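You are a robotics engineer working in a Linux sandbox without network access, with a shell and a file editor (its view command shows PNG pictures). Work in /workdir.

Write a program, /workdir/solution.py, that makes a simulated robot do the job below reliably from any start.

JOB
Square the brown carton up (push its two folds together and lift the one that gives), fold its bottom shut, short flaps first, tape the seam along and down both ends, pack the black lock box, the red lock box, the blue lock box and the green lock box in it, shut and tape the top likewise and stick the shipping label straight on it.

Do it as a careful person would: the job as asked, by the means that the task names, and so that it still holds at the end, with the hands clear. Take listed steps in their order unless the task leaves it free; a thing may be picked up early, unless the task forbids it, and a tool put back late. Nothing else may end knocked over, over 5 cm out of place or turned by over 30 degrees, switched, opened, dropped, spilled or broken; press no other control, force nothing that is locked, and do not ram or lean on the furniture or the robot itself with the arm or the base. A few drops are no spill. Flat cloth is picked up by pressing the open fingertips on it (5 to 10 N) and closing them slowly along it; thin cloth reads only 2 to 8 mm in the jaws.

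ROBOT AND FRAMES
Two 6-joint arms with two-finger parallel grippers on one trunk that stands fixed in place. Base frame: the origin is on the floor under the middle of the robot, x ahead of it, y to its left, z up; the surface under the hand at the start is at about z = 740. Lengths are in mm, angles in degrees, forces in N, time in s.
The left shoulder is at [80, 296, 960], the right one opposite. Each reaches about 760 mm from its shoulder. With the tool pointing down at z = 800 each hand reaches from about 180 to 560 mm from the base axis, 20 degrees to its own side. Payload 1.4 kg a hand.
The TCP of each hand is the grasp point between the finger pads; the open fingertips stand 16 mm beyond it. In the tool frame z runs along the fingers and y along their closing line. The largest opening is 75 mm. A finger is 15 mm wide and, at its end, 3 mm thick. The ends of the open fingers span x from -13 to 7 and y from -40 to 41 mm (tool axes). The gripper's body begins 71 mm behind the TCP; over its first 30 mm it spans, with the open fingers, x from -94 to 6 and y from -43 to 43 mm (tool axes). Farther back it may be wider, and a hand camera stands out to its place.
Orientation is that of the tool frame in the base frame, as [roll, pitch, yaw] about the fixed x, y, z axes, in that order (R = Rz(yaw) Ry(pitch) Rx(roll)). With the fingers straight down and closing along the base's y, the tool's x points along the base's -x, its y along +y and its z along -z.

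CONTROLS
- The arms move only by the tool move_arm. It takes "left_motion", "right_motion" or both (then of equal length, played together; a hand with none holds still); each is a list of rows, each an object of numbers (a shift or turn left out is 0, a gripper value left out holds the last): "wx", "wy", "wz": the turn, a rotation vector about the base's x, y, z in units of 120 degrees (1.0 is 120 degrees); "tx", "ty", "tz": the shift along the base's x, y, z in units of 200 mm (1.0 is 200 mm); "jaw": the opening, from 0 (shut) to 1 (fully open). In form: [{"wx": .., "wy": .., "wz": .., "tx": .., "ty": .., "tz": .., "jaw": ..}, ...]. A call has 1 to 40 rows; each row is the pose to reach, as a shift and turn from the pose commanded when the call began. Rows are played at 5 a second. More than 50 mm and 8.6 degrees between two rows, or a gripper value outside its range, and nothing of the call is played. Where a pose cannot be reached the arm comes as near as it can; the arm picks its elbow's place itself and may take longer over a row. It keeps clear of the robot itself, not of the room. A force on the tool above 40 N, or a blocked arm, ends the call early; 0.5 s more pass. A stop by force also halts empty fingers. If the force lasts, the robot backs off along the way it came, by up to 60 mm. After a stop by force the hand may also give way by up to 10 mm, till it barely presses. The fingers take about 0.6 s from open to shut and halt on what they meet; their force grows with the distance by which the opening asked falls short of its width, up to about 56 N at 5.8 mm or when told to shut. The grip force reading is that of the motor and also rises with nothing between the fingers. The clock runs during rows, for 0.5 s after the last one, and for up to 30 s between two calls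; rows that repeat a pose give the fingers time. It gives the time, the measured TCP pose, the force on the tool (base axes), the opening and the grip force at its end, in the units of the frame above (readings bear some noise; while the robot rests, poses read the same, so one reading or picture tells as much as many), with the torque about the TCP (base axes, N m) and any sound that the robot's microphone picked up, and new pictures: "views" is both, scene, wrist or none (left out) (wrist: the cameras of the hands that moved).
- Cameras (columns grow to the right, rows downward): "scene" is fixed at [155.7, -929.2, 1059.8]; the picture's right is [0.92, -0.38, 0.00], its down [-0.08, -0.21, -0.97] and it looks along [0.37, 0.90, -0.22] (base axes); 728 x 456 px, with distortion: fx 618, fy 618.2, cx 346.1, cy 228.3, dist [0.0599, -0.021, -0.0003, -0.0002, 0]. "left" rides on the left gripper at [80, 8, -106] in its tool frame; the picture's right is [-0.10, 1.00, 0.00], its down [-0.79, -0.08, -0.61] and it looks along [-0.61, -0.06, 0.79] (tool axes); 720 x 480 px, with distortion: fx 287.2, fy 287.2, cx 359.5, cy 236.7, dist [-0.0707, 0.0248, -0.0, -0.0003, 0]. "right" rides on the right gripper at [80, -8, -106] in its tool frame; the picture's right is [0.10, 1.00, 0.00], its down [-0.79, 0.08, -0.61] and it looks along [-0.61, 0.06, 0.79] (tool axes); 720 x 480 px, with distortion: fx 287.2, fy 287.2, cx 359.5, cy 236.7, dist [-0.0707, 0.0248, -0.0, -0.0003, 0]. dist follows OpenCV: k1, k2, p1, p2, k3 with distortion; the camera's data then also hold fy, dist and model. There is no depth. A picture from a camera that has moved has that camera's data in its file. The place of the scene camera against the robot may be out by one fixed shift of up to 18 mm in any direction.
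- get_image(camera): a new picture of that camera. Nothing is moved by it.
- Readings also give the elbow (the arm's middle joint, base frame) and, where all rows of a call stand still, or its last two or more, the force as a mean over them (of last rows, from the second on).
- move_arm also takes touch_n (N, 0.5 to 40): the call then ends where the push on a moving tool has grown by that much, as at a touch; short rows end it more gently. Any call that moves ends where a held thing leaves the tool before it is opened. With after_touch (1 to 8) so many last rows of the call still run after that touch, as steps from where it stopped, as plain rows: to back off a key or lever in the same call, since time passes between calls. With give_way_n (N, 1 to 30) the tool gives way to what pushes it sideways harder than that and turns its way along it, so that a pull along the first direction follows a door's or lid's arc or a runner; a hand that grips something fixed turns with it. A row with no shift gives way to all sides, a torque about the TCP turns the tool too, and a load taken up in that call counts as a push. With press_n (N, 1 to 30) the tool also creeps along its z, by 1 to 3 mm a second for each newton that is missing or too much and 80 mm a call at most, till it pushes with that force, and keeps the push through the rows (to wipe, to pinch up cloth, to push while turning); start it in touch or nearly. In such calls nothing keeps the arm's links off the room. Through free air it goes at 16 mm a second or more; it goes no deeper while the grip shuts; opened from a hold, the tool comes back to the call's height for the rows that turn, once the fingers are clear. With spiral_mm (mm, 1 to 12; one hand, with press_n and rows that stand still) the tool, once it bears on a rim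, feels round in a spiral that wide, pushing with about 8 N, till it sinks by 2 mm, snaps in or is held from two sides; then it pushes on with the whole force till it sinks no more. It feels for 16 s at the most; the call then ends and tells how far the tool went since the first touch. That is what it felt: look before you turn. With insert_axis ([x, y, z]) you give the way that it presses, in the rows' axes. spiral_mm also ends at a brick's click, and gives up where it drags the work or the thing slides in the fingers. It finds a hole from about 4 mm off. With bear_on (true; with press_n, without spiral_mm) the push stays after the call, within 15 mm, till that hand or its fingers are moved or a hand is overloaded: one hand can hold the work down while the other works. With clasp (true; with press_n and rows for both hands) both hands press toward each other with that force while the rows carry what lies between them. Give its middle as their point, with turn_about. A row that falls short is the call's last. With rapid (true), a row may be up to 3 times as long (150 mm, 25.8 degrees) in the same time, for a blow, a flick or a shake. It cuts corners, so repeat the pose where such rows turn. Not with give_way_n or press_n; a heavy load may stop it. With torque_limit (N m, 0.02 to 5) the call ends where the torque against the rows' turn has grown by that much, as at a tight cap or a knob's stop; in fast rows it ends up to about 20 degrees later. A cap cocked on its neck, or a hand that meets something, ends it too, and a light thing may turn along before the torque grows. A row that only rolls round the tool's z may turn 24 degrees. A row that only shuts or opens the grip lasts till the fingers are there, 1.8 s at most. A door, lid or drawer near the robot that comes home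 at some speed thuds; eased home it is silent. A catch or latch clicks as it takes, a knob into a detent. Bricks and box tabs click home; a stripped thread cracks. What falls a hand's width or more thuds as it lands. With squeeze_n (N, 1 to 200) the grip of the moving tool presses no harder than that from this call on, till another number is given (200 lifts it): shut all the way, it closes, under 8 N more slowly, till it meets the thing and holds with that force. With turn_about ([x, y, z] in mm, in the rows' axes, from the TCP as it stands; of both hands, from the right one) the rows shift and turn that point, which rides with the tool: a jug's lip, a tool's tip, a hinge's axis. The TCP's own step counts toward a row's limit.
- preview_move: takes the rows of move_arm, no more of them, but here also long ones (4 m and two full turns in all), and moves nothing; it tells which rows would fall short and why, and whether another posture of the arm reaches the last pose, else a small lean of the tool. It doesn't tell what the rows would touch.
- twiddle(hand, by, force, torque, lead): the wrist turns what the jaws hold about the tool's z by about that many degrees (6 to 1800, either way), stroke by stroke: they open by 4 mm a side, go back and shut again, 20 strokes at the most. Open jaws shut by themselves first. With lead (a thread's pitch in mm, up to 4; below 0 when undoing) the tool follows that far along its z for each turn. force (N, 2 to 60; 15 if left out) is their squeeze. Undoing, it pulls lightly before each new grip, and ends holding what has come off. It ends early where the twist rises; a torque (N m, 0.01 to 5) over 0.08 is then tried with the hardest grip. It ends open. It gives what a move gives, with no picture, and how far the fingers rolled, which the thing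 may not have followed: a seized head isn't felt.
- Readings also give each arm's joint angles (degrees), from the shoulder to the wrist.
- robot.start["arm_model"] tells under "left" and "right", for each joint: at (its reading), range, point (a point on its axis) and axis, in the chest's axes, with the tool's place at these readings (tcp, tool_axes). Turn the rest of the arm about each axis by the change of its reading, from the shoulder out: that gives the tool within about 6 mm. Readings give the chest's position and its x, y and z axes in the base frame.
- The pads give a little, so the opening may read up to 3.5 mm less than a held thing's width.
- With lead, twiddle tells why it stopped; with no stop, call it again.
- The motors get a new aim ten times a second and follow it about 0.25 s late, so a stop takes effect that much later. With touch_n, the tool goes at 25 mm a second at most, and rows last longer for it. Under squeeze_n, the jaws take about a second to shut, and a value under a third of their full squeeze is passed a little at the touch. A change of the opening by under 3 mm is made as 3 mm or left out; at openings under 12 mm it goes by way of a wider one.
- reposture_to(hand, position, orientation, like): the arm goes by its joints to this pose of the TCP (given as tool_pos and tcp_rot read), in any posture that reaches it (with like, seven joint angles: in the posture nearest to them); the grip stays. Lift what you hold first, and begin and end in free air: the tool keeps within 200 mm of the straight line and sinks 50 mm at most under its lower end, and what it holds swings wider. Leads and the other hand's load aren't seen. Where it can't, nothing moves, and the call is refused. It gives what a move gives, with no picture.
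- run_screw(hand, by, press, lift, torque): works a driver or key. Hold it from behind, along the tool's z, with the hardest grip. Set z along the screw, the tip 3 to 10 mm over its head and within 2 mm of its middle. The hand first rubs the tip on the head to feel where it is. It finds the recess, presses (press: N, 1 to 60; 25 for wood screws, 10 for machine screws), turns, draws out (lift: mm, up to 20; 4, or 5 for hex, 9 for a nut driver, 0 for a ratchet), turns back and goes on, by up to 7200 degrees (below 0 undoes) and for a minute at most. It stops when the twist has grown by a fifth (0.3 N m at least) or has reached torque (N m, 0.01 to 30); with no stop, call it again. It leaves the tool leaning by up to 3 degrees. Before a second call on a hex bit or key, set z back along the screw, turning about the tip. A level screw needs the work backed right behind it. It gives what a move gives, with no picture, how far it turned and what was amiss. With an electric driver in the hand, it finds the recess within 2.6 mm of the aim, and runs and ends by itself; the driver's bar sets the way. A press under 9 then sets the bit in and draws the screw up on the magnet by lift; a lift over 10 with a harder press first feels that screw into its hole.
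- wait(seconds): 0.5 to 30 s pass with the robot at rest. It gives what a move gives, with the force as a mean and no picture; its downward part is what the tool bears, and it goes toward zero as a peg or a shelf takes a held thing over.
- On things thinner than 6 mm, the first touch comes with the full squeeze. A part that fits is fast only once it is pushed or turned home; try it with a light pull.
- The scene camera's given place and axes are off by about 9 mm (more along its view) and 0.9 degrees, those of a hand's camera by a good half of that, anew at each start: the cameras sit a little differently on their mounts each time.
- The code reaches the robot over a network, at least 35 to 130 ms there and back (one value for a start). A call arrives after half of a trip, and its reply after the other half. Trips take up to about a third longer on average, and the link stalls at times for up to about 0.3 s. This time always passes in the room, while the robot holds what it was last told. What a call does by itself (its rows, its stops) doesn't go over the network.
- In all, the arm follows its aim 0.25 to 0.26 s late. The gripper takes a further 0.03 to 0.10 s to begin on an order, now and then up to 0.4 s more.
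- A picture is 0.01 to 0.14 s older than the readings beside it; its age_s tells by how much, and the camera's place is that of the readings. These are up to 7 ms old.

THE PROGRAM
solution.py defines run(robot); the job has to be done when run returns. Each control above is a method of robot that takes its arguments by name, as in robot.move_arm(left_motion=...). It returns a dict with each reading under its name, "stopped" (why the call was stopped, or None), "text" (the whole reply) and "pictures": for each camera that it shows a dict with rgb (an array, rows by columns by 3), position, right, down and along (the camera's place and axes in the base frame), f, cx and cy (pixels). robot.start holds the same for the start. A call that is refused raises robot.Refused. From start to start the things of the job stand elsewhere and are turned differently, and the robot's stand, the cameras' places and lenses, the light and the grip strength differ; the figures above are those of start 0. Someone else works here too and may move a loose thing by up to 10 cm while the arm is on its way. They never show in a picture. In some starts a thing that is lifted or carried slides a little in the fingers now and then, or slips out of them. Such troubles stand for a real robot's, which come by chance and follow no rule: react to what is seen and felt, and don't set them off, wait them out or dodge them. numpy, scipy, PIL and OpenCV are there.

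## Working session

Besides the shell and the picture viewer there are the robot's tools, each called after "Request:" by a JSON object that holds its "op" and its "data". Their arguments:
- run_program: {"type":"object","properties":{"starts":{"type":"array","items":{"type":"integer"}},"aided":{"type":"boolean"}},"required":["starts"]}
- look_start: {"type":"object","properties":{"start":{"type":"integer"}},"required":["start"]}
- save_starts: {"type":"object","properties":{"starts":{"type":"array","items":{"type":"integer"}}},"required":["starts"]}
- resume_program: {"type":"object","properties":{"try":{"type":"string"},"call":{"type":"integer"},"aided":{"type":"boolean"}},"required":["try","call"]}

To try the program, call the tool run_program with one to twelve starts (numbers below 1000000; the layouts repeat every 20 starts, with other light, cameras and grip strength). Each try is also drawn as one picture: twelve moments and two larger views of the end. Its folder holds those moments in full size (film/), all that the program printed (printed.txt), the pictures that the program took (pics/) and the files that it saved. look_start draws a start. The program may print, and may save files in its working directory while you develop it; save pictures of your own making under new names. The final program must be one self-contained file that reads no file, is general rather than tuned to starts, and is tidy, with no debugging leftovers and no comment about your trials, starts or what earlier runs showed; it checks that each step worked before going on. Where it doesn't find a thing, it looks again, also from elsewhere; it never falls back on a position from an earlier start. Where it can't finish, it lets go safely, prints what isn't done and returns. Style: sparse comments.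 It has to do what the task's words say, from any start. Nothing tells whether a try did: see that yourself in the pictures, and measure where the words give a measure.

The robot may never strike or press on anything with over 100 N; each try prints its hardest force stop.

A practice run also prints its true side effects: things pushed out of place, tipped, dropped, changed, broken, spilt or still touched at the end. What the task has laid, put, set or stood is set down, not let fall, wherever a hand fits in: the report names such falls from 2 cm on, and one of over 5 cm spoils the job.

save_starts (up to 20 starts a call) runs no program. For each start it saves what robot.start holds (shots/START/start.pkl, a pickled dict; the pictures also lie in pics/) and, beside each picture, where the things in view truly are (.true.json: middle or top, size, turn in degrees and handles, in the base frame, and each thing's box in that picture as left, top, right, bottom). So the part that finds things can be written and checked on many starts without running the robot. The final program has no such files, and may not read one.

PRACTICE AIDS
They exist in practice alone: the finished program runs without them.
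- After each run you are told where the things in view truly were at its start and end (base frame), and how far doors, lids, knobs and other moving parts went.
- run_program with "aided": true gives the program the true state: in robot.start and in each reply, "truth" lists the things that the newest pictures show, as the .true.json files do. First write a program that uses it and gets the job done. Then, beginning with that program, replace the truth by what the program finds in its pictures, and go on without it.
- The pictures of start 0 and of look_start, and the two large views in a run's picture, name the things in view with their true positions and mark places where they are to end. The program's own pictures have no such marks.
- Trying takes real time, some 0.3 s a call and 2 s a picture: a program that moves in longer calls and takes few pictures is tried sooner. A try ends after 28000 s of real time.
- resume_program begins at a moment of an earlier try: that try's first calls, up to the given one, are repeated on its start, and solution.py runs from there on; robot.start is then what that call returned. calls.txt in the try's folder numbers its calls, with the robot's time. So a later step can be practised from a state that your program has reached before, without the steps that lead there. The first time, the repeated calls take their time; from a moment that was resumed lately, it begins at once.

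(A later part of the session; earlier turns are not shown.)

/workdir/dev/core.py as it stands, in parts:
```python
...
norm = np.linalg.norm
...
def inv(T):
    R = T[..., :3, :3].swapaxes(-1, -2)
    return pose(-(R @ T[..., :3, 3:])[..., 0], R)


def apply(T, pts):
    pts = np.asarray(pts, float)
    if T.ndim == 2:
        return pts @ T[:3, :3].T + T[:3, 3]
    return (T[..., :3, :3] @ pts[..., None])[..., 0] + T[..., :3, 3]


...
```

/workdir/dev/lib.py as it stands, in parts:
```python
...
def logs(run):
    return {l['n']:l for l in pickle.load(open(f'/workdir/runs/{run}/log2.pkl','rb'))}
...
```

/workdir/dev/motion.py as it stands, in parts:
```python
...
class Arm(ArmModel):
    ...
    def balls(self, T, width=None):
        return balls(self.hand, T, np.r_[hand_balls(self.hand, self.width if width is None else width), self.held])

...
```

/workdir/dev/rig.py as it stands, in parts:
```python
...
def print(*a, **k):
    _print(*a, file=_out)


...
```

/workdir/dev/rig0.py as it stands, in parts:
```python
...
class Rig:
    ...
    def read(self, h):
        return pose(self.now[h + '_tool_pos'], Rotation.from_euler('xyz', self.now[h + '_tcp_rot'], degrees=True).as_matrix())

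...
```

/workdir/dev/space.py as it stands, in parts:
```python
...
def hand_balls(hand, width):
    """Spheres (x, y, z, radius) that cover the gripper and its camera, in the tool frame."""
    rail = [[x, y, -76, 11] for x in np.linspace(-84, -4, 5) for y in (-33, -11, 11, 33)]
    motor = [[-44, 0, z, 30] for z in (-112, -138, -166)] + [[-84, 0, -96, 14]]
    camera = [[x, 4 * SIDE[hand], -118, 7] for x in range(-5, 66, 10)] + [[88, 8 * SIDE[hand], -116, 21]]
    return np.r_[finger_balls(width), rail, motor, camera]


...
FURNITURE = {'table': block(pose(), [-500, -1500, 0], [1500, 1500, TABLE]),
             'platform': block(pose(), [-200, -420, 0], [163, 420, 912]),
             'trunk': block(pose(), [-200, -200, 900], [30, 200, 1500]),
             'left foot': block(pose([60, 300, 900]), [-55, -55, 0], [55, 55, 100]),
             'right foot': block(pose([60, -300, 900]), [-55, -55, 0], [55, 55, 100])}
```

```bash
cd /workdir; cat > /tmp/a.py <<'E'
exec(open('/workdir/dev/lib.py').read())
L=logs('089_start248')
for n in (40,41,43,44,45,52,63,74,75,76):
    l=L[n]; a=l['arms']['left']; key=[str(v) for k,v in l['reply'].items() if 'out of reach' in k]
    P,r=balls('left',a['aim'],hand_balls('left',a['width']))
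    d=np.abs(apply(inv(FURNITURE['platform'][0]),P))-FURNITURE['platform'][1]; g=norm(np.maximum(d,0),axis=-1)+np.minimum(d.max(-1),0)-r
    k=4+g[4:].argmin()
    print(n,a['aim'][:3,3],a['aim'][:3,2].round(2).tolist(),a['aim'][:3,0].round(2).tolist(),'gap',g[k].round(),k,P[k],r[k],'wrist',P[9],g[9:14].round(),a['push'],[s[-40:] for s in key])
E
python3 /tmp/a.py
```

```text
40 [ 287.7 -121.9  755.9] [0.63, -0.19, -0.75] [-0.36, 0.78, -0.51] gap 4.0 96 [187.9 -25.8 801.4] 21.0 wrist [187.6 -92.3 968.6] [20. 21. 21. 15. 31.] [0. 0. 0.] []
41 [268.4 -97.8 717.6] [0.55, -0.13, -0.82] [-0.39, 0.83, -0.4] gap -8.0 96 [175.7  -5.  781.2] 21.0 wrist [186.1 -87.9 941.6] [-4. -0.  9. 11. 23.] [ 0.   0.  -7.2] ['s body; short by 4.0 mm and 1.0 degrees)']
43 [ 287.6 -122.6  759.3] [0.63, -0.2, -0.75] [-0.36, 0.78, -0.51] gap 4.0 96 [188.4 -26.1 805.2] 21.0 wrist [188.3 -92.2 972.5] [24. 24. 24. 17. 33.] [0. 0. 0.] []
44 [ 277.3 -116.   788. ] [0.63, -0.19, -0.75] [-0.36, 0.78, -0.5] gap -7.0 96 [177.5 -20.1 834. ] 21.0 wrist [ 178.3  -87.6 1001.4] [49. 44. 37. 21. 41.] [0. 0. 0.] [' body; short by 10.0 mm and 0.0 degrees)']
45 [ 283.9 -116.3  760.8] [0.63, -0.19, -0.76] [-0.37, 0.79, -0.5] gap 1.0 96 [184.6 -20.7 808.5] 21.0 wrist [185.9 -89.2 975.1] [25. 24. 23. 14. 31.] [0. 0. 0.] []
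52 [268.4 -98.  717.6] [0.55, -0.13, -0.82] [-0.39, 0.83, -0.4] gap -8.0 96 [175.6  -5.2 781.2] 21.0 wrist [186.1 -88.2 941.6] [-4. -0.  9. 11. 23.] [ 0.   0.  -7.2] ['s body; short by 5.0 mm and 1.0 degrees)']
63 [268.4 -98.5 717.6] [0.55, -0.13, -0.82] [-0.39, 0.83, -0.4] gap -8.0 96 [175.5  -5.9 781.2] 21.0 wrist [186.2 -88.8 941.6] [-4. -0.  9. 11. 23.] [ 0.   0.  -7.2] ['s body; short by 5.0 mm and 1.0 degrees)']
74 [232.7 330.  988.1] [0.21, 0.04, -0.98] [-0.98, -0.04, -0.22] gap 90.0 14 [231.2 332.3 973.6] 2.0 wrist [ 224.2  323.7 1232.2] [284. 276. 269. 249. 274.] [0. 0. 0.] []
75 [232.7 330.  988.1] [0.21, 0.04, -0.98] [-0.98, -0.04, -0.22] gap 90.0 14 [231.2 332.3 973.6] 2.0 wrist [ 224.2  323.7 1232.2] [284. 276. 269. 249. 274.] [0. 0. 0.] []
76 [232.7 330.  988.1] [0.21, 0.04, -0.98] [-0.98, -0.04, -0.22] gap 90.0 14 [231.2 332.3 973.6] 2.0 wrist [ 224.2  323.7 1232.2] [284. 276. 269. 249. 274.] [0. 0. 0.] []
```

```bash
cd /workdir; ls dev | head -100; wc -l dev/*.py | tail -30; cat dev/build.sh dev/final.sh
```

```text
all.sh
bak081
bak082
bak085
bound.pkl
boxes.py
build.sh
bx.py
cal0.pkl
cal1.pkl
cal11.pkl
camerr.py
chk.py
chk2.py
core.py
core_old.py
dr.sh
dry.py
e1.py
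e10.py
e11.py
e12.py
e13.py
e14.py
e15.py
e16.py
e17.py
e18.py
e19.py
e2.py
e20.py
e21.py
e22.py
e23.py
e24.py
e25.py
e26.py
e27.py
e28.py
e29.py
e3.py
e30.py
e31.py
e32.py
e33.py
e4.py
e40.py
e41.py
e42.py
e43.py
e44.py
e45.py
e46.py
e5.py
e50.py
e51.py
e52.py
e53.py
e54.py
e55.py
e56.py
e6.py
e7.py
e8.py
e9.py
e_cal.py
ed.py
final.sh
find.py
fit1.py
fold.py
fold_old.py
fr.py
gun.py
job.py
job_clasp_old.py
kin0.py
kp.py
label.py
lag.py
last.sh
lay.py
layouts.pkl
lg.py
lib.py
main.py
mont.py
motion.py
motion_old.py
o.sh
ov.py
p1.py
pack.py
pick_cal.py
pv.py
pv2.py
pv3.py
r1.py
r2.py
r3.py
    13 dev/pv.py
    27 dev/pv2.py
    28 dev/pv3.py
    15 dev/r1.py
    22 dev/r2.py
    22 dev/r3.py
     9 dev/r4.py
    10 dev/r5.py
    23 dev/r6.py
    24 dev/r7.py
   200 dev/rig.py
   170 dev/rig0.py
    36 dev/scan.py
    84 dev/sfm.py
   213 dev/sight.py
    12 dev/snd.py
    50 dev/space.py
     8 dev/t_carry.py
    13 dev/t_edge.py
    20 dev/t_flip.py
    23 dev/t_ik.py
    22 dev/t_land.py
    18 dev/t_slide.py
    14 dev/t_sp.py
    22 dev/t_sp2.py
     9 dev/t_sv.py
    14 dev/t_ud.py
     9 dev/trk.py
   210 dev/vision.py
  5559 total
#!/bin/bash
cd /workdir/dev; cat core.py vision.py sight.py space.py motion.py find.py boxes.py job.py gun.py fold.py pack.py label.py main.py rig.py "$@" > ../solution.py; python3 -m py_compile ../solution.py
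#!/bin/bash
cd /workdir/dev
{ cat <<'H'
"""Squares up a flat carton, folds and tapes its bottom, packs four lock boxes, shuts and tapes the top and labels it."""
H
cat core.py vision.py sight.py space.py motion.py find.py boxes.py job.py gun.py fold.py pack.py label.py main.py | grep -v '# dev$'
cat <<'T'


def run(robot):
    Packer(robot).work_through()
T
} > ../solution.py
python3 -m py_compile ../solution.py && wc ../solution.py
```

```bash
cd /workdir/dev; cat core.py motion.py space.py
```

```text
from contextlib import contextmanager, suppress
from functools import cached_property, partial

import numpy as np
import cv2
from scipy.optimize import least_squares
from scipy.spatial.transform import Rotation

HANDS = ('left', 'right')
X, Y, Z = np.eye(3)
norm = np.linalg.norm


def unit(v):
    return np.asarray(v, float) / norm(v, axis=-1, keepdims=True)


def turn(axis, deg=None):
    v = np.asarray(axis, float) if deg is None else unit(axis) * np.asarray(deg, float)[..., None]
    return Rotation.from_rotvec(v.reshape(-1, 3), degrees=True).as_matrix().reshape(v.shape + (3,))


def rotvec(R):
    return Rotation.from_matrix(R.reshape(-1, 3, 3)).as_rotvec(degrees=True).reshape(R.shape[:-1])


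def pose(p=(0, 0, 0), R=np.eye(3)):
    p = np.asarray(p, float)
    T = np.zeros(np.broadcast_shapes(p.shape[:-1], R.shape[:-2]) + (4, 4))
    T[..., :3, :3], T[..., :3, 3], T[..., 3, 3] = R, p, 1
    return T


def inv(T):
    R = T[..., :3, :3].swapaxes(-1, -2)
    return pose(-(R @ T[..., :3, 3:])[..., 0], R)


def apply(T, pts):
    pts = np.asarray(pts, float)
    if T.ndim == 2:
        return pts @ T[:3, :3].T + T[:3, 3]
    return (T[..., :3, :3] @ pts[..., None])[..., 0] + T[..., :3, 3]


def shifted(T, d):
    return pose(T[..., :3, 3] + d, T[..., :3, :3])


def blend(A, B, a):
    a = np.asarray(a, float)[..., None]
    return pose(A[:3, 3] * (1 - a) + B[:3, 3] * a, turn(a * rotvec(B[:3, :3] @ A[:3, :3].T)) @ A[:3, :3])


def apart(A, B):
    cos = ((A[..., :3, :3] * B[..., :3, :3]).sum((-1, -2)) - 1) / 2
    return norm(A[..., :3, 3] - B[..., :3, 3], axis=-1), np.degrees(np.arccos(np.clip(cos, -1, 1)))


def near(A, B, mm, degrees):
    return np.less(apart(A, B), (mm, degrees)).all()


def axes(z, x=None, y=None):
    z = unit(z)
    if x is not None:
        y = np.cross(z, x)
    x = unit(np.cross(y, z))
    return np.c_[x, np.cross(z, x), z]


def heading(deg):
    return np.array([np.cos(np.radians(deg)), np.sin(np.radians(deg)), 0.])


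def bearing(v):
    return np.degrees(np.arctan2(v[1], v[0]))


def wrap(deg, period=360.):
    return (deg + period / 2) % period - period / 2


def combinations(*values):
    return [a.ravel() for a in np.meshgrid(*values, indexing='ij')]


DOWN = axes(-Z, x=-X)
LOW = np.array([-148., -88, 2, -88, 2, -118])
HIGH = np.array([173., 118, 175, 88, 178, 118])
SIDE = {'left': 1., 'right': -1.}
WRIST_TO_TCP = np.array([44., 0., 166.3])


def hinge(p, k, deg):
    T = np.zeros(np.shape(deg) + (4, 4))
    i, j = (k + 1) % 3, (k + 2) % 3
    T[..., i, i] = T[..., j, j] = np.cos(np.radians(deg))
    T[..., j, i] = np.sin(np.radians(deg))
    T[..., i, j] = -T[..., j, i]
    T[..., k, k], T[..., :3, 3], T[..., 3, 3] = 1, p, 1
    return T


FLANGE = pose(R=turn(Y, 90)) @ pose(WRIST_TO_TCP)


def chain(hand, q):
    """The frames of an arm's six links and of its tool."""
    s, q = SIDE[hand], np.moveaxis(q, -1, 0)
    out = [hinge([60, 300 * s, 960], 2, -s * q[0])]
    for joint in (([20, 0, 0], 1, q[1]), ([0, 0, 264], 1, q[2] - 90), ([245, 0, 60], 1, q[3]),
                  ([74, 0, 0], 2, s * (q[4] - 90)), ([0, 0, 0], 0, -s * q[5])):
        out.append(out[-1] @ hinge(*joint))
    return out + [out[-1] @ FLANGE]


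def fk(hand, q):
    return chain(hand, q)[-1]


def ik(hand, T):
    """Joint angles for a tool pose, and by how much (mm) the arm could still stretch."""
    s = SIDE[hand]
    x, y, z = np.moveaxis(apply(T, -WRIST_TO_TCP) - [60, 300 * s, 960], -1, 0)
    yaw = np.arctan2(y, x)
    L = hinge(0, 2, -np.degrees(yaw)) @ T
    side = np.arcsin(np.clip(L[..., 1, 2], -1, 1))
    pitch = np.arctan2(-L[..., 2, 2], L[..., 0, 2])
    roll = np.arctan2(L[..., 1, 0], L[..., 1, 1])
    r, z = np.hypot(x, y) - 20 - 74 * np.cos(pitch), z + 74 * np.sin(pitch)
    d, fore = np.hypot(r, z), np.hypot(245, 60)
    spare = 264 + fore - d
    d = np.clip(d, 20, 264 + fore)
    q1 = np.arctan2(r, z) - np.arccos(np.clip((264 ** 2 + d * d - fore ** 2) / (528 * d), -1, 1))
    q2 = np.arccos(np.clip((d * d - 264 ** 2 - fore ** 2) / (528 * fore), -1, 1)) + np.arctan2(60, 245)
    q = np.degrees(np.stack([-s * yaw, q1, q2, wrap(pitch - q1 - q2 + np.pi / 2, 2 * np.pi), np.pi / 2 + s * side, -s * roll], -1))
    return q, spare


LINK_MASSES = ((1, [0, 0, 132], 1.47), (2, [122, 0, 50], .98), (3, [50, 0, 20], .47), (4, [20, 0, 0], .4),
               (5, [90, 0, 0], .5), (6, [80, 0, -106], .08))


def joint_axes(hand, frames):
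    s = SIDE[hand]
    local = (-s * Z, Y, Y, Y, s * Z, -s * X)
    return np.stack([T[..., :3, :3] @ a for T, a in zip(frames, local)], -2), np.stack([T[..., :3, 3] for T in frames[:6]], -2)


def weight_torques(hand, q, load=None):
    frames = chain(hand, q)
    A, O = joint_axes(hand, frames)
    tau = 0
    for link, centre, mass in LINK_MASSES + ((load,) if load else ()):
        r = apply(frames[link], centre)[..., None, :] - O
        tau = tau + 9.81e-3 * mass * (A[..., 1] * r[..., 0] - A[..., 0] * r[..., 1]) * (np.arange(6) <= link)
    return tau


class ArmModel:
    """Maps motor readings to true poses: joint offsets (6), camera mount (6), joint give per N m (6), base (6)."""
    MEAN = np.array([0.] * 12 + [0, .05, .05, .5, .9, 1.] + [0, -.9, 0, 0, 0, 0])
    SPREAD = np.array([3, 2, 2, 4, 3, 6] + [.5] * 3 + [3.5] * 3 + [1e-3, .04, .08, .3, .4, .3] + [.5, .5, 1e-3] + [30.] * 3)

    def __init__(self, hand):
        self.hand = hand
        self.par = self.MEAN.copy()
        self.load = None

    def base(self):
        foot = pose([60, 300 * SIDE[self.hand], 960])
        return foot @ pose(self.par[21:], turn(self.par[18:21])) @ inv(foot)

    def error(self, q):
        return self.par[:6] + self.par[12:18] * weight_torques(self.hand, q, self.load)

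    def placed(self, q):
        return self.base() @ fk(self.hand, q + self.error(q))

    def true(self, read):
        return self.placed(ik(self.hand, read)[0])

    def joints(self, true):
        q = ik(self.hand, inv(self.base()) @ true)[0]
        return q - self.error(q - self.par[:6])

    def room(self, true):
        """Degrees left to the nearest joint limit; negative where the pose is out of reach."""
        q, spare = ik(self.hand, inv(self.base()) @ true)
        q = q - self.par[:6]
        return np.min([(q - LOW).min(-1), (HIGH - q).min(-1), np.where(spare < 0, spare - 8, 99), q[..., 2] - 22], 0)

    def camera(self, read, told):
        mount = inv(read) @ told
        return self.true(read) @ mount @ pose(self.par[9:12], turn(self.par[6:9]))


STIFFNESS = np.array([80., 80, 80, 10, 10, 10])
STICTION = np.array([.25, .7, .6, .65, .6, .45])
TIP = np.array([-1.5, 0, 16.5])
NOTHING = np.zeros((0, 4))


class Failed(Exception):
    pass


class Stopped(Failed):
    pass


def facing(yaw=0, tilt=0, side=0, roll=0):
    """Tool axes: fingers down, tilted forward, swung to the left, rolled, and all that turned about the vertical."""
    return turn(Z, yaw) @ turn(X, side) @ turn(-Y, tilt) @ DOWN @ turn(Z, roll)


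def tip_at(p, R, point=TIP):
    return pose(p, R) @ pose(-np.asarray(point, float))


RESTS = {h: pose([60, 300 * s, 0], turn(Z, s * np.arange(0, 81, 10))) @ pose([180, 30 * s, 990], facing(0, 15)) for h, s in SIDE.items()}


class Arm(ArmModel):
    """An arm's wanted joints, with the leads that make up for joint friction and for the force to be exerted."""

    def __init__(self, hand, read):
        super().__init__(hand)
        self.read = self.aim = read
        self.q = ik(hand, read)[0]
        self.lead, self.push, self.point = np.zeros(6), np.zeros(3), TIP
        self.width, self.jaw, self.held = 75., 75., NOTHING

    @property
    def now(self):
        q = ik(self.hand, self.read)[0]
        return self.placed(q - self.par[12:18] * (self.lever(q) @ self.push))

    @property
    def goal(self):
        return self.placed(self.q)

    @property
    def tip(self):
        return apply(self.now, self.point)

    @property
    def lag(self):
        return apply(self.goal, self.point) - self.tip

    @property
    def gripping(self):
        return self.jaw == 0 and self.width > .8

    @property
    def idle(self):
        return self.load is None and not self.push.any() and not self.gripping

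    def balls(self, T, width=None):
        return balls(self.hand, T, np.r_[hand_balls(self.hand, self.width if width is None else width), self.held])

    def hold(self, grip, balls, middle=(0, 0, 0), mass=0):
        """Takes on a thing, given by its spheres and its weight in its own frame, in which the tool is at grip."""
        self.load = (6, apply(inv(grip), middle), mass)
        self.held = np.c_[apply(inv(grip), balls[:, :3]), balls[:, 3]]

    @contextmanager
    def supposing(self, **values):
        before = {name: getattr(self, name) for name in values}
        self.__dict__.update(values)
        try:
            yield
        finally:
            self.__dict__.update(before)

    def drop(self):
        self.held, self.load, self.point = NOTHING, None, TIP

    def lever(self, q):
        frames = chain(self.hand, q)
        A, O = joint_axes(self.hand, frames)
        return np.cross(A, apply(frames[6], self.point)[..., None, :] - O) / 1000

    def borne(self, q):
        return weight_torques(self.hand, q) - weight_torques(self.hand, q, self.load) if self.load else 0

    def step(self, q, push):
        """The next aim. The push is eased where the robot would take the arm to be blocked, or to meet its platform."""
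        self.lead, self.q = np.clip(self.lead + 2 * (q - self.q), -.8 * STICTION, .8 * STICTION), q
        for share in np.linspace(1, .6, 9) if push.any() else [0]:
            self.push = share * push
            aim = fk(self.hand, np.clip(q + self.lead + self.ahead(q), LOW, HIGH))
            if not share or np.degrees(np.abs(self.lever(q) @ self.push / STIFFNESS)).max() < 21.5 and self.off_platform(aim) > 3:
                break
        return aim

    def off_platform(self, T):
        P, r = balls(self.hand, T, hand_balls(self.hand, self.width))
        return block_gap(P[4:], r[4:], *FURNITURE['platform'])

    def ahead(self, q):
        torque = self.lever(q) @ self.push
        return np.degrees((torque + self.borne(q)) / STIFFNESS) + self.par[12:18] * torque

    def exerted(self):
        """The force on the surroundings, from how far the joints trail their aim."""
        q = ik(self.hand, self.read)[0]
        torque = STIFFNESS * np.radians(ik(self.hand, self.aim)[0] - q - self.lead) - self.borne(q)
        w = 1 / (STIFFNESS * np.radians(STICTION))
        return np.linalg.lstsq(self.lever(q) * w[:, None], torque * w, rcond=None)[0]

    def within_reach(self, T):
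        room = self.room(T)
        if room.min() < 0:
            raise Failed(f'the {self.hand} hand cannot reach {T[room.argmin(), :3, 3].round()}')
        return self.joints(T)


class Body:
    """Both arms, moved in the true base frame."""

    def __init__(self, robot):
        self.robot, self.reply = robot, robot.start
        self.arms = {h: Arm(h, self.reading(h)) for h in HANDS}
        self.left, self.right = self.arms['left'], self.arms['right']
        self.blocks, self.carrying, self.doubt = dict(FURNITURE), None, 0

    def reading(self, h):
        return pose(self.reply[h + '_tool_pos'], Rotation.from_euler('xyz', self.reply[h + '_tcp_rot'], degrees=True).as_matrix())

    def take(self, reply):
        self.reply = reply
        for h, arm in self.arms.items():
            arm.read, arm.width = self.reading(h), reply[h + '_gripper_width']

    def view(self, h):
        arm = self.arms[h]
        view = View(self.reply['pictures'][h], h, arm.read, arm.width)
        view.T = arm.camera(view.read, view.told)
        return view

    def other(self, h):
        return self.right if h == 'left' else self.left

    def arm_gap(self, left, right, widths=(None, None)):
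        """Room between the arms, both as they truly stand and as the robot's own guard reckons."""
        true, aimed = [], []
        for arm, T, width in zip((self.left, self.right), (left, right), widths):
            q = arm.joints(T)
            true += arm.balls(T, width)
            with arm.supposing(held=NOTHING):
                aimed += guarded(*arm.balls(fk(arm.hand, q + arm.ahead(q)), width))
        return np.minimum(ball_gap(*true), ball_gap(*aimed) - 10)

    def gaps(self, h, T, skip=(), width=None, alone=False):
        """Room between an arm and each thing, itself and, last, the other arm."""
        P, r = self.arms[h].balls(T, width)
        gaps = [block_gap(P[..., 4:, :], r[4:], *b) for name, b in self.blocks.items() if not name.startswith(skip)]
        gaps.append(ball_gap(P[..., :4, :], r[:4], P[..., 9:, :], r[9:]) + 10)
        if not alone:
            gaps.append(ball_gap(*guarded(P, r), *guarded(*self.other(h).balls(self.other(h).goal))) - 15)
        return np.array(gaps)

    def clearance(self, *args):
        return self.gaps(*args).min(0)

    def play(self, paths, jaw=None, push=None, hold=0, views=None, **options):
        n = max(len(p) for p in paths.values())
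        options = {'squeeze_n': 200, **options} if jaw else options
        aims = {}
        for h, path in paths.items():
            arm = self.arms[h]
            arm.jaw = (jaw or {}).get(h, arm.jaw)
            before, after = arm.push, np.asarray((push or {}).get(h, arm.push), float)
            aims[h] = [arm.step(path[min(i, len(path) - 1)], before + (after - before) * min(1, (i + 1) / n)) for i in range(n + hold)]
        rows, last = [], {h: self.arms[h].aim for h in paths}
        for i in range(n + hold):
            parts = int(max(max(np.array(apart(last[h], aims[h][i])) / [49, 8.4]) for h in paths)) + 1
            rows += [{h: blend(last[h], aims[h][i], (k + 1) / parts) for h in paths} for k in range(parts)]
            last = rows[-1]
        for k in range(0, len(rows), 40):
            args = dict(options, views=views) if views and k + 40 >= len(rows) else dict(options)
            for h in paths:
                arm, args[h + '_motion'] = self.arms[h], []
                A = arm.aim
                for row in rows[k:k + 40]:
                    arm.aim = T = row[h]
                    v = np.r_[rotvec(T[:3, :3] @ A[:3, :3].T) / 120, (T[:3, 3] - A[:3, 3]) / 200]
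                    args[h + '_motion'].append(dict(zip(('wx', 'wy', 'wz', 'tx', 'ty', 'tz'), map(float, v))))
                    if h in (jaw or {}):
                        args[h + '_motion'][-1]['jaw'] = float(np.clip(jaw[h] / 75, 0, 1))
            self.take(self.robot.move_arm(**args))
            if self.reply['stopped'] or any('out of reach' in key for key in self.reply):
                reason = self.reply['stopped']
                for h in HANDS if reason else paths:
                    self.aim_anew(h)
                raise Stopped(reason or 'an arm fell short of its aim')

    def aim_anew(self, h):
        """After a stop the robot's own aim is not known; it is set to where the hand is."""
        arm = self.arms[h]
        arm.aim, arm.q, arm.lead = arm.read, ik(h, arm.read)[0], np.zeros(6)
        aim = arm.step(arm.q, 0 * Z)
        with suppress(self.robot.Refused):
            self.take(self.robot.reposture_to(hand=h, position=aim[:3, 3].tolist(), like=list(self.reply[h + '_joint angles']),
                                              orientation=Rotation.from_matrix(aim[:3, :3]).as_euler('xyz', degrees=True).tolist()))
            arm.aim = aim

    def go(self, left=None, right=None, speed=150., spin=38., rows=1, **options):
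        """Straight moves through the given poses; two hands keep step with each other."""
        given = {h: np.reshape(g, (-1, 4, 4)) for h, g in zip(HANDS, (left, right)) if g is not None}
        goals = {h: np.concatenate([[self.arms[h].goal], g]) for h, g in zip(given, np.broadcast_arrays(*given.values()))}
        steps = [apart(g[:-1], g[1:]) for g in goals.values()]
        times = np.r_[0, np.cumsum(np.max([np.maximum(d / speed, a / spin) for d, a in steps], 0) + 1e-4)]
        at = np.interp(np.linspace(0, times[-1], max(int(5 * times[-1]) + 1, rows) + 1)[1:], times, np.arange(len(times)))
        index = np.minimum(at.astype(int), len(times) - 2)
        return self.play({h: self.arms[h].within_reach(np.array([blend(g[i], g[i + 1], a - i) for i, a in zip(index, at)]))
                          for h, g in goals.items()}, **options)

    def stay(self, *hands, **options):
        return self.play({h: [self.arms[h].q] for h in hands}, **options)

    def release(self, h, width):
        """Lets the surface take the weight over, then opens."""
        self.arms[h].drop()
        self.carrying = None
        with suppress(Stopped):
            self.stay(h, hold=1)
        self.stay(h, jaw={h: width}, hold=2)

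    def above(self, h, height):
        """The hand's pose raised, and leant as far as its reach demands."""
        arm = self.arms[h]
        out = np.cross(unit((arm.goal[:3, 3] - [60, 300 * SIDE[h], 0]) * [1, 1, 0]), Z)
        T = pose(arm.goal[:3, 3] + height * Z, turn(out, np.arange(0, 31, 3)) @ arm.goal[:3, :3])
        return T[np.argmax(np.minimum(arm.room(T), 3))]

    def between(self, h, a, b, speed=230., spin=40.):
        T = fk(h, np.linspace(a, b, 11))
        d, turned = apart(T[:-1], T[1:])
        return np.linspace(a, b, int(50 * max(d.max() / speed, turned.max() / spin)) + 2)[1:]

    def route(self, h, goal, skip=(), width=None):
        print('   TIGHT', h, self.count, ([n for n in self.blocks if not n.startswith(skip)] + ['self', 'other'])[self.gaps(h, goal, skip, width).argmin()], self.clearance(h, goal, skip, width).round()) if self.clearance(h, goal, skip, width) < -3 else 0  # dev
        ends = [(goal if hand == h else self.arms[hand].goal)[None] for hand in HANDS]
        free = self.clearance(h, goal, skip, width, True) > -14 and self.arm_gap(*ends)[0] > -8
        for margin, rise in ((25, 70), (18, 70), (12, 100), (18, 500), (5, 150), (5, 500), (0, 500)) if free else ():
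            path = self.search(h, goal, skip, width, margin, rise)
            if path is not None:
                return path
        raise Failed(f'no free way for the {h} hand to {goal[:3, 3].round()}')

    def search(self, h, goal, skip, width, margin, rise):
        """The shortest free way in joint space over at most two out of many random stops, which are not much higher than its ends."""
        arm, rng = self.arms[h], np.random.default_rng([margin, rise, self.doubt])
        ends = np.array([arm.goal, goal])
        a, b = arm.q, arm.within_reach(ends[1:])[0]
        tight = self.gaps(h, ends, skip, width)[:, None] - 3

        def clear(q):
            T = arm.placed(q)
            need = (tight + margin / 80 * norm(T[:, None, :3, 3] - ends[:, :3, 3], axis=-1)).min(2)
            return (self.gaps(h, T, skip, width) - np.minimum(need, margin)).min(0)

        if clear(self.between(h, a, b, 80, 20)).min() >= 0:
            return self.between(h, a, b)

        def passable(A, B):
            A, B = np.broadcast_arrays(A, B)
            ok = np.ones(len(A), bool)
            for t in (8, 1, 15, 4, 12, 2, 6, 10, 14, 3, 5, 7, 9, 11, 13):
                if ok.any():
                    ok[ok] = clear(A[ok] + (B - A)[ok] * t / 16) >= 0
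            return ok

        T = blend(*ends, np.clip(rng.uniform(-.6, 1.6, 240), 0, 1))
        shift = rng.uniform(0, 160, (240, 1)) * Z - rng.uniform(0, 70, (240, 1)) * T[:, :3, 2] + rng.normal(0, 1, (240, 3)) * rng.uniform(20, 70, (240, 1))
        T = pose(T[:, :3, 3] + shift, turn(rng.normal(0, 8, (240, 3))) @ T[:, :3, :3])
        loose = a + (b - a) * rng.random((120, 1)) + rng.normal(0, 1, (120, 6)) * rng.uniform(5, 35, (120, 1))
        stops = np.r_[arm.joints(T[arm.room(T) > 0]), loose[((loose > LOW + 5) & (loose < HIGH - 8)).all(1) & (loose[:, 2] > 25)]]
        stops = stops[(clear(stops) > 0) & (arm.placed(stops)[:, 2, 3] < ends[:, 2, 3].max(initial=1000) + rise)]
        A, B = np.r_[[a], stops[passable(a, stops)]], np.r_[[b], stops[passable(b, stops)]]
        far = lambda d: norm(d * [2, 2, 1.5, 1, 1, .7], axis=-1)
        order = np.argsort((far(A - a)[:, None] + far(A[:, None] - B) + far(B - b)).ravel())
        for part in (order[:80], order[80:1600:12], rng.permutation(order)[:200]):
            i, j = np.divmod(part, len(B))
            ok = passable(A[i], B[j])
            for p, q in zip(A[i[ok]], B[j[ok]]):
                legs = [leg for leg in ((a, p), (p, q), (q, b)) if far(leg[0] - leg[1]) > 0]
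                if all(clear(self.between(h, *leg, 80, 20)).min() >= -2 for leg in legs):
                    return np.concatenate([self.between(h, *leg) for leg in legs])
        return None

    def free_route(self, h, goal, skip, width):
        """A route, for which the other arm steps aside if it is idle and in the way."""
        arm, other = self.arms[h], self.other(h)
        if other.idle:
            if self.gaps(h, goal, skip, width)[-1] > 8:
                with suppress(Failed):
                    return self.route(h, goal, skip, width)
            with arm.supposing(q=arm.joints(goal)):
                aside = self.resting_pose(other.hand)
            print('   aside', other.hand, self.count, aside[:3, 3])  # dev
            self.play({other.hand: self.route(other.hand, aside)})
        return self.route(h, goal, skip, width)

    def travel(self, left=None, right=None, skip=(), **options):
        """Free moves round all known things; both hands at once where their ways stay apart."""
        goals = {h: g for h, g in zip(HANDS, (left, right)) if g is not None}
        widths = {h: max(self.arms[h].width, options.get('jaw', {}).get(h, 0)) for h in goals}
        if len(goals) == 1:
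            (h, goal), = goals.items()
            return self.play({h: self.free_route(h, goal, skip, widths[h])}, **options)
        first = max(HANDS, key=lambda h: self.clearance(h, goals[h], skip))
        second, arm = self.other(first).hand, self.arms[first]
        paths = {first: self.route(first, goals[first], skip, widths[first])}
        with arm.supposing(q=paths[first][-1]):
            paths[second] = self.route(second, goals[second], skip, widths[second])
        for delay in range(0, len(paths[first]) + 4, 4):
            both = {first: paths[first], second: np.r_[np.tile(self.arms[second].q, (delay, 1)), paths[second]]}
            rows = np.arange(max(map(len, both.values())))
            gap = self.arm_gap(*[self.arms[h].placed(both[h][np.minimum(rows, len(both[h]) - 1)]) for h in HANDS])
            if gap.min() >= min(25, gap[0], gap[-1]) - 2:
                break
        return self.play(both, **options)

    def resting_pose(self, h):
        return RESTS[h][np.argmax(np.minimum(self.clearance(h, RESTS[h]), 35))]

    def park(self, *hands):
        goals = {h: self.resting_pose(h) for h in hands if apart(self.arms[h].goal, RESTS[h])[0].min() > 5}
        if goals:
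            self.travel(**goals)

    def ranked(self, h, T, skip=(), width=None, bonus=0., alone=True, most=15, count=200):
        """The tool paths T[i] that are within reach and free, best first, with their scores. After trouble the choice is varied."""
        room = np.minimum(self.arms[h].room(T).min(1), 15)
        bonus = bonus - np.random.default_rng(self.doubt).uniform(0, 3 * self.doubt, len(T))
        steady = np.abs(np.diff(ik(h, T)[0], axis=1)).max((1, 2), initial=0) < 45
        order = np.argsort(-room - bonus)
        order = order[((room > 2) & steady)[order]]
        found = []
        for k in range(0, min(len(order), 1600), 40):
            i = order[k:k + 40]
            gap = self.clearance(h, T[i], skip, width, alone).min(1)
            found += [(min(r, g / most * 15) + b, j) for j, r, g, b in zip(i, room[i], gap, bonus[i]) if g > 0]
            if len(found) >= count:
                break
        return sorted(found, reverse=True)

    def pair(self, paths, ranks, widths=(0, 0)):
        """Of two hands' ranked paths, the best two that keep apart."""
        pairs = sorted(((a + b, i, j) for a, i in ranks['left'] for b, j in ranks['right']), reverse=True)
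        pairs = np.array(pairs[:60] + pairs[60::max(len(pairs) // 240, 1)]).reshape(-1, 3)
        best = (-999, None, None)
        for k in range(0, len(pairs), 20):
            score, i, j = pairs[k:k + 20].T
            i, j = i.astype(int), j.astype(int)
            gap = self.arm_gap(paths['left'][i], paths['right'][j], widths).min(1)
            score = np.where(gap > 4, score + np.minimum(gap, 20), -999)
            best = max(best, (score.max(), i[score.argmax()], j[score.argmax()]), key=lambda b: b[0])
        return best


def finger_balls(width):
    rows = ((14, 2, 4.5, -4), (7, 2.5, 4, -11), (0, 3, 3.5, -17), (-10, 4.5, 2, -26), (-21, 6, .5, -35), (-39, 10, -3, -58), (-56, 12, -5, -88))
    return np.array([[x, s * (width / 2 + r), z, r] for z, r, a, b in rows for x in np.linspace(a, b, int((a - b) / (r + 9)) + 2) for s in (1, -1)])


def hand_balls(hand, width):
    """Spheres (x, y, z, radius) that cover the gripper and its camera, in the tool frame."""
    rail = [[x, y, -76, 11] for x in np.linspace(-84, -4, 5) for y in (-33, -11, 11, 33)]
    motor = [[-44, 0, z, 30] for z in (-112, -138, -166)] + [[-84, 0, -96, 14]]
    camera = [[x, 4 * SIDE[hand], -118, 7] for x in range(-5, 66, 10)] + [[88, 8 * SIDE[hand], -116, 21]]
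    return np.r_[finger_balls(width), rail, motor, camera]


LINK_BALLS = ((1, [[0, 0, z, 42] for z in (70, 135, 200, 264)]), (2, [[x, 0, 63, 41] for x in (50, 100, 150, 200, 240)]),
              (3, [[0, 0, 0, 42], [30, 0, 35, 39], [58, 0, 63, 39], [74, 0, 35, 30], [74, 0, 75, 30]]))


def balls(hand, T, on_tool):
    frames = chain(hand, ik(hand, T)[0])[:6] + [T]
    parts = [(frames[link][..., None, :, :], np.array(b, float)) for link, b in LINK_BALLS + ((6, on_tool),)]
    return np.concatenate([apply(F, b[:, :3]) for F, b in parts], -2), np.concatenate([b[:, 3] for F, b in parts])


def guarded(P, r):
    """The robot's own guard takes the links to be thicker than they are."""
    return P, r + 18 * (np.arange(len(r)) < 14)


def block(T, lo, hi):
    lo, hi = np.array(lo, float), np.array(hi, float)
    return T @ pose((lo + hi) / 2), (hi - lo) / 2


def block_gap(P, r, frame, half):
    d = np.abs(apply(inv(frame), P)) - half
    return (norm(np.maximum(d, 0), axis=-1) + np.minimum(d.max(-1), 0) - r).min(-1)


def ball_gap(P, r, Q, s):
    d = (P * P).sum(-1)[..., None] + (Q * Q).sum(-1)[..., None, :] - 2 * P @ Q.swapaxes(-1, -2)
    return (np.sqrt(np.maximum(d, 0)) - r[:, None] - s).min((-1, -2))


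FURNITURE = {'table': block(pose(), [-500, -1500, 0], [1500, 1500, TABLE]),
             'platform': block(pose(), [-200, -420, 0], [163, 420, 912]),
             'trunk': block(pose(), [-200, -200, 900], [30, 200, 1500]),
             'left foot': block(pose([60, 300, 900]), [-55, -55, 0], [55, 55, 100]),
             'right foot': block(pose([60, -300, 900]), [-55, -55, 0], [55, 55, 100])}
```

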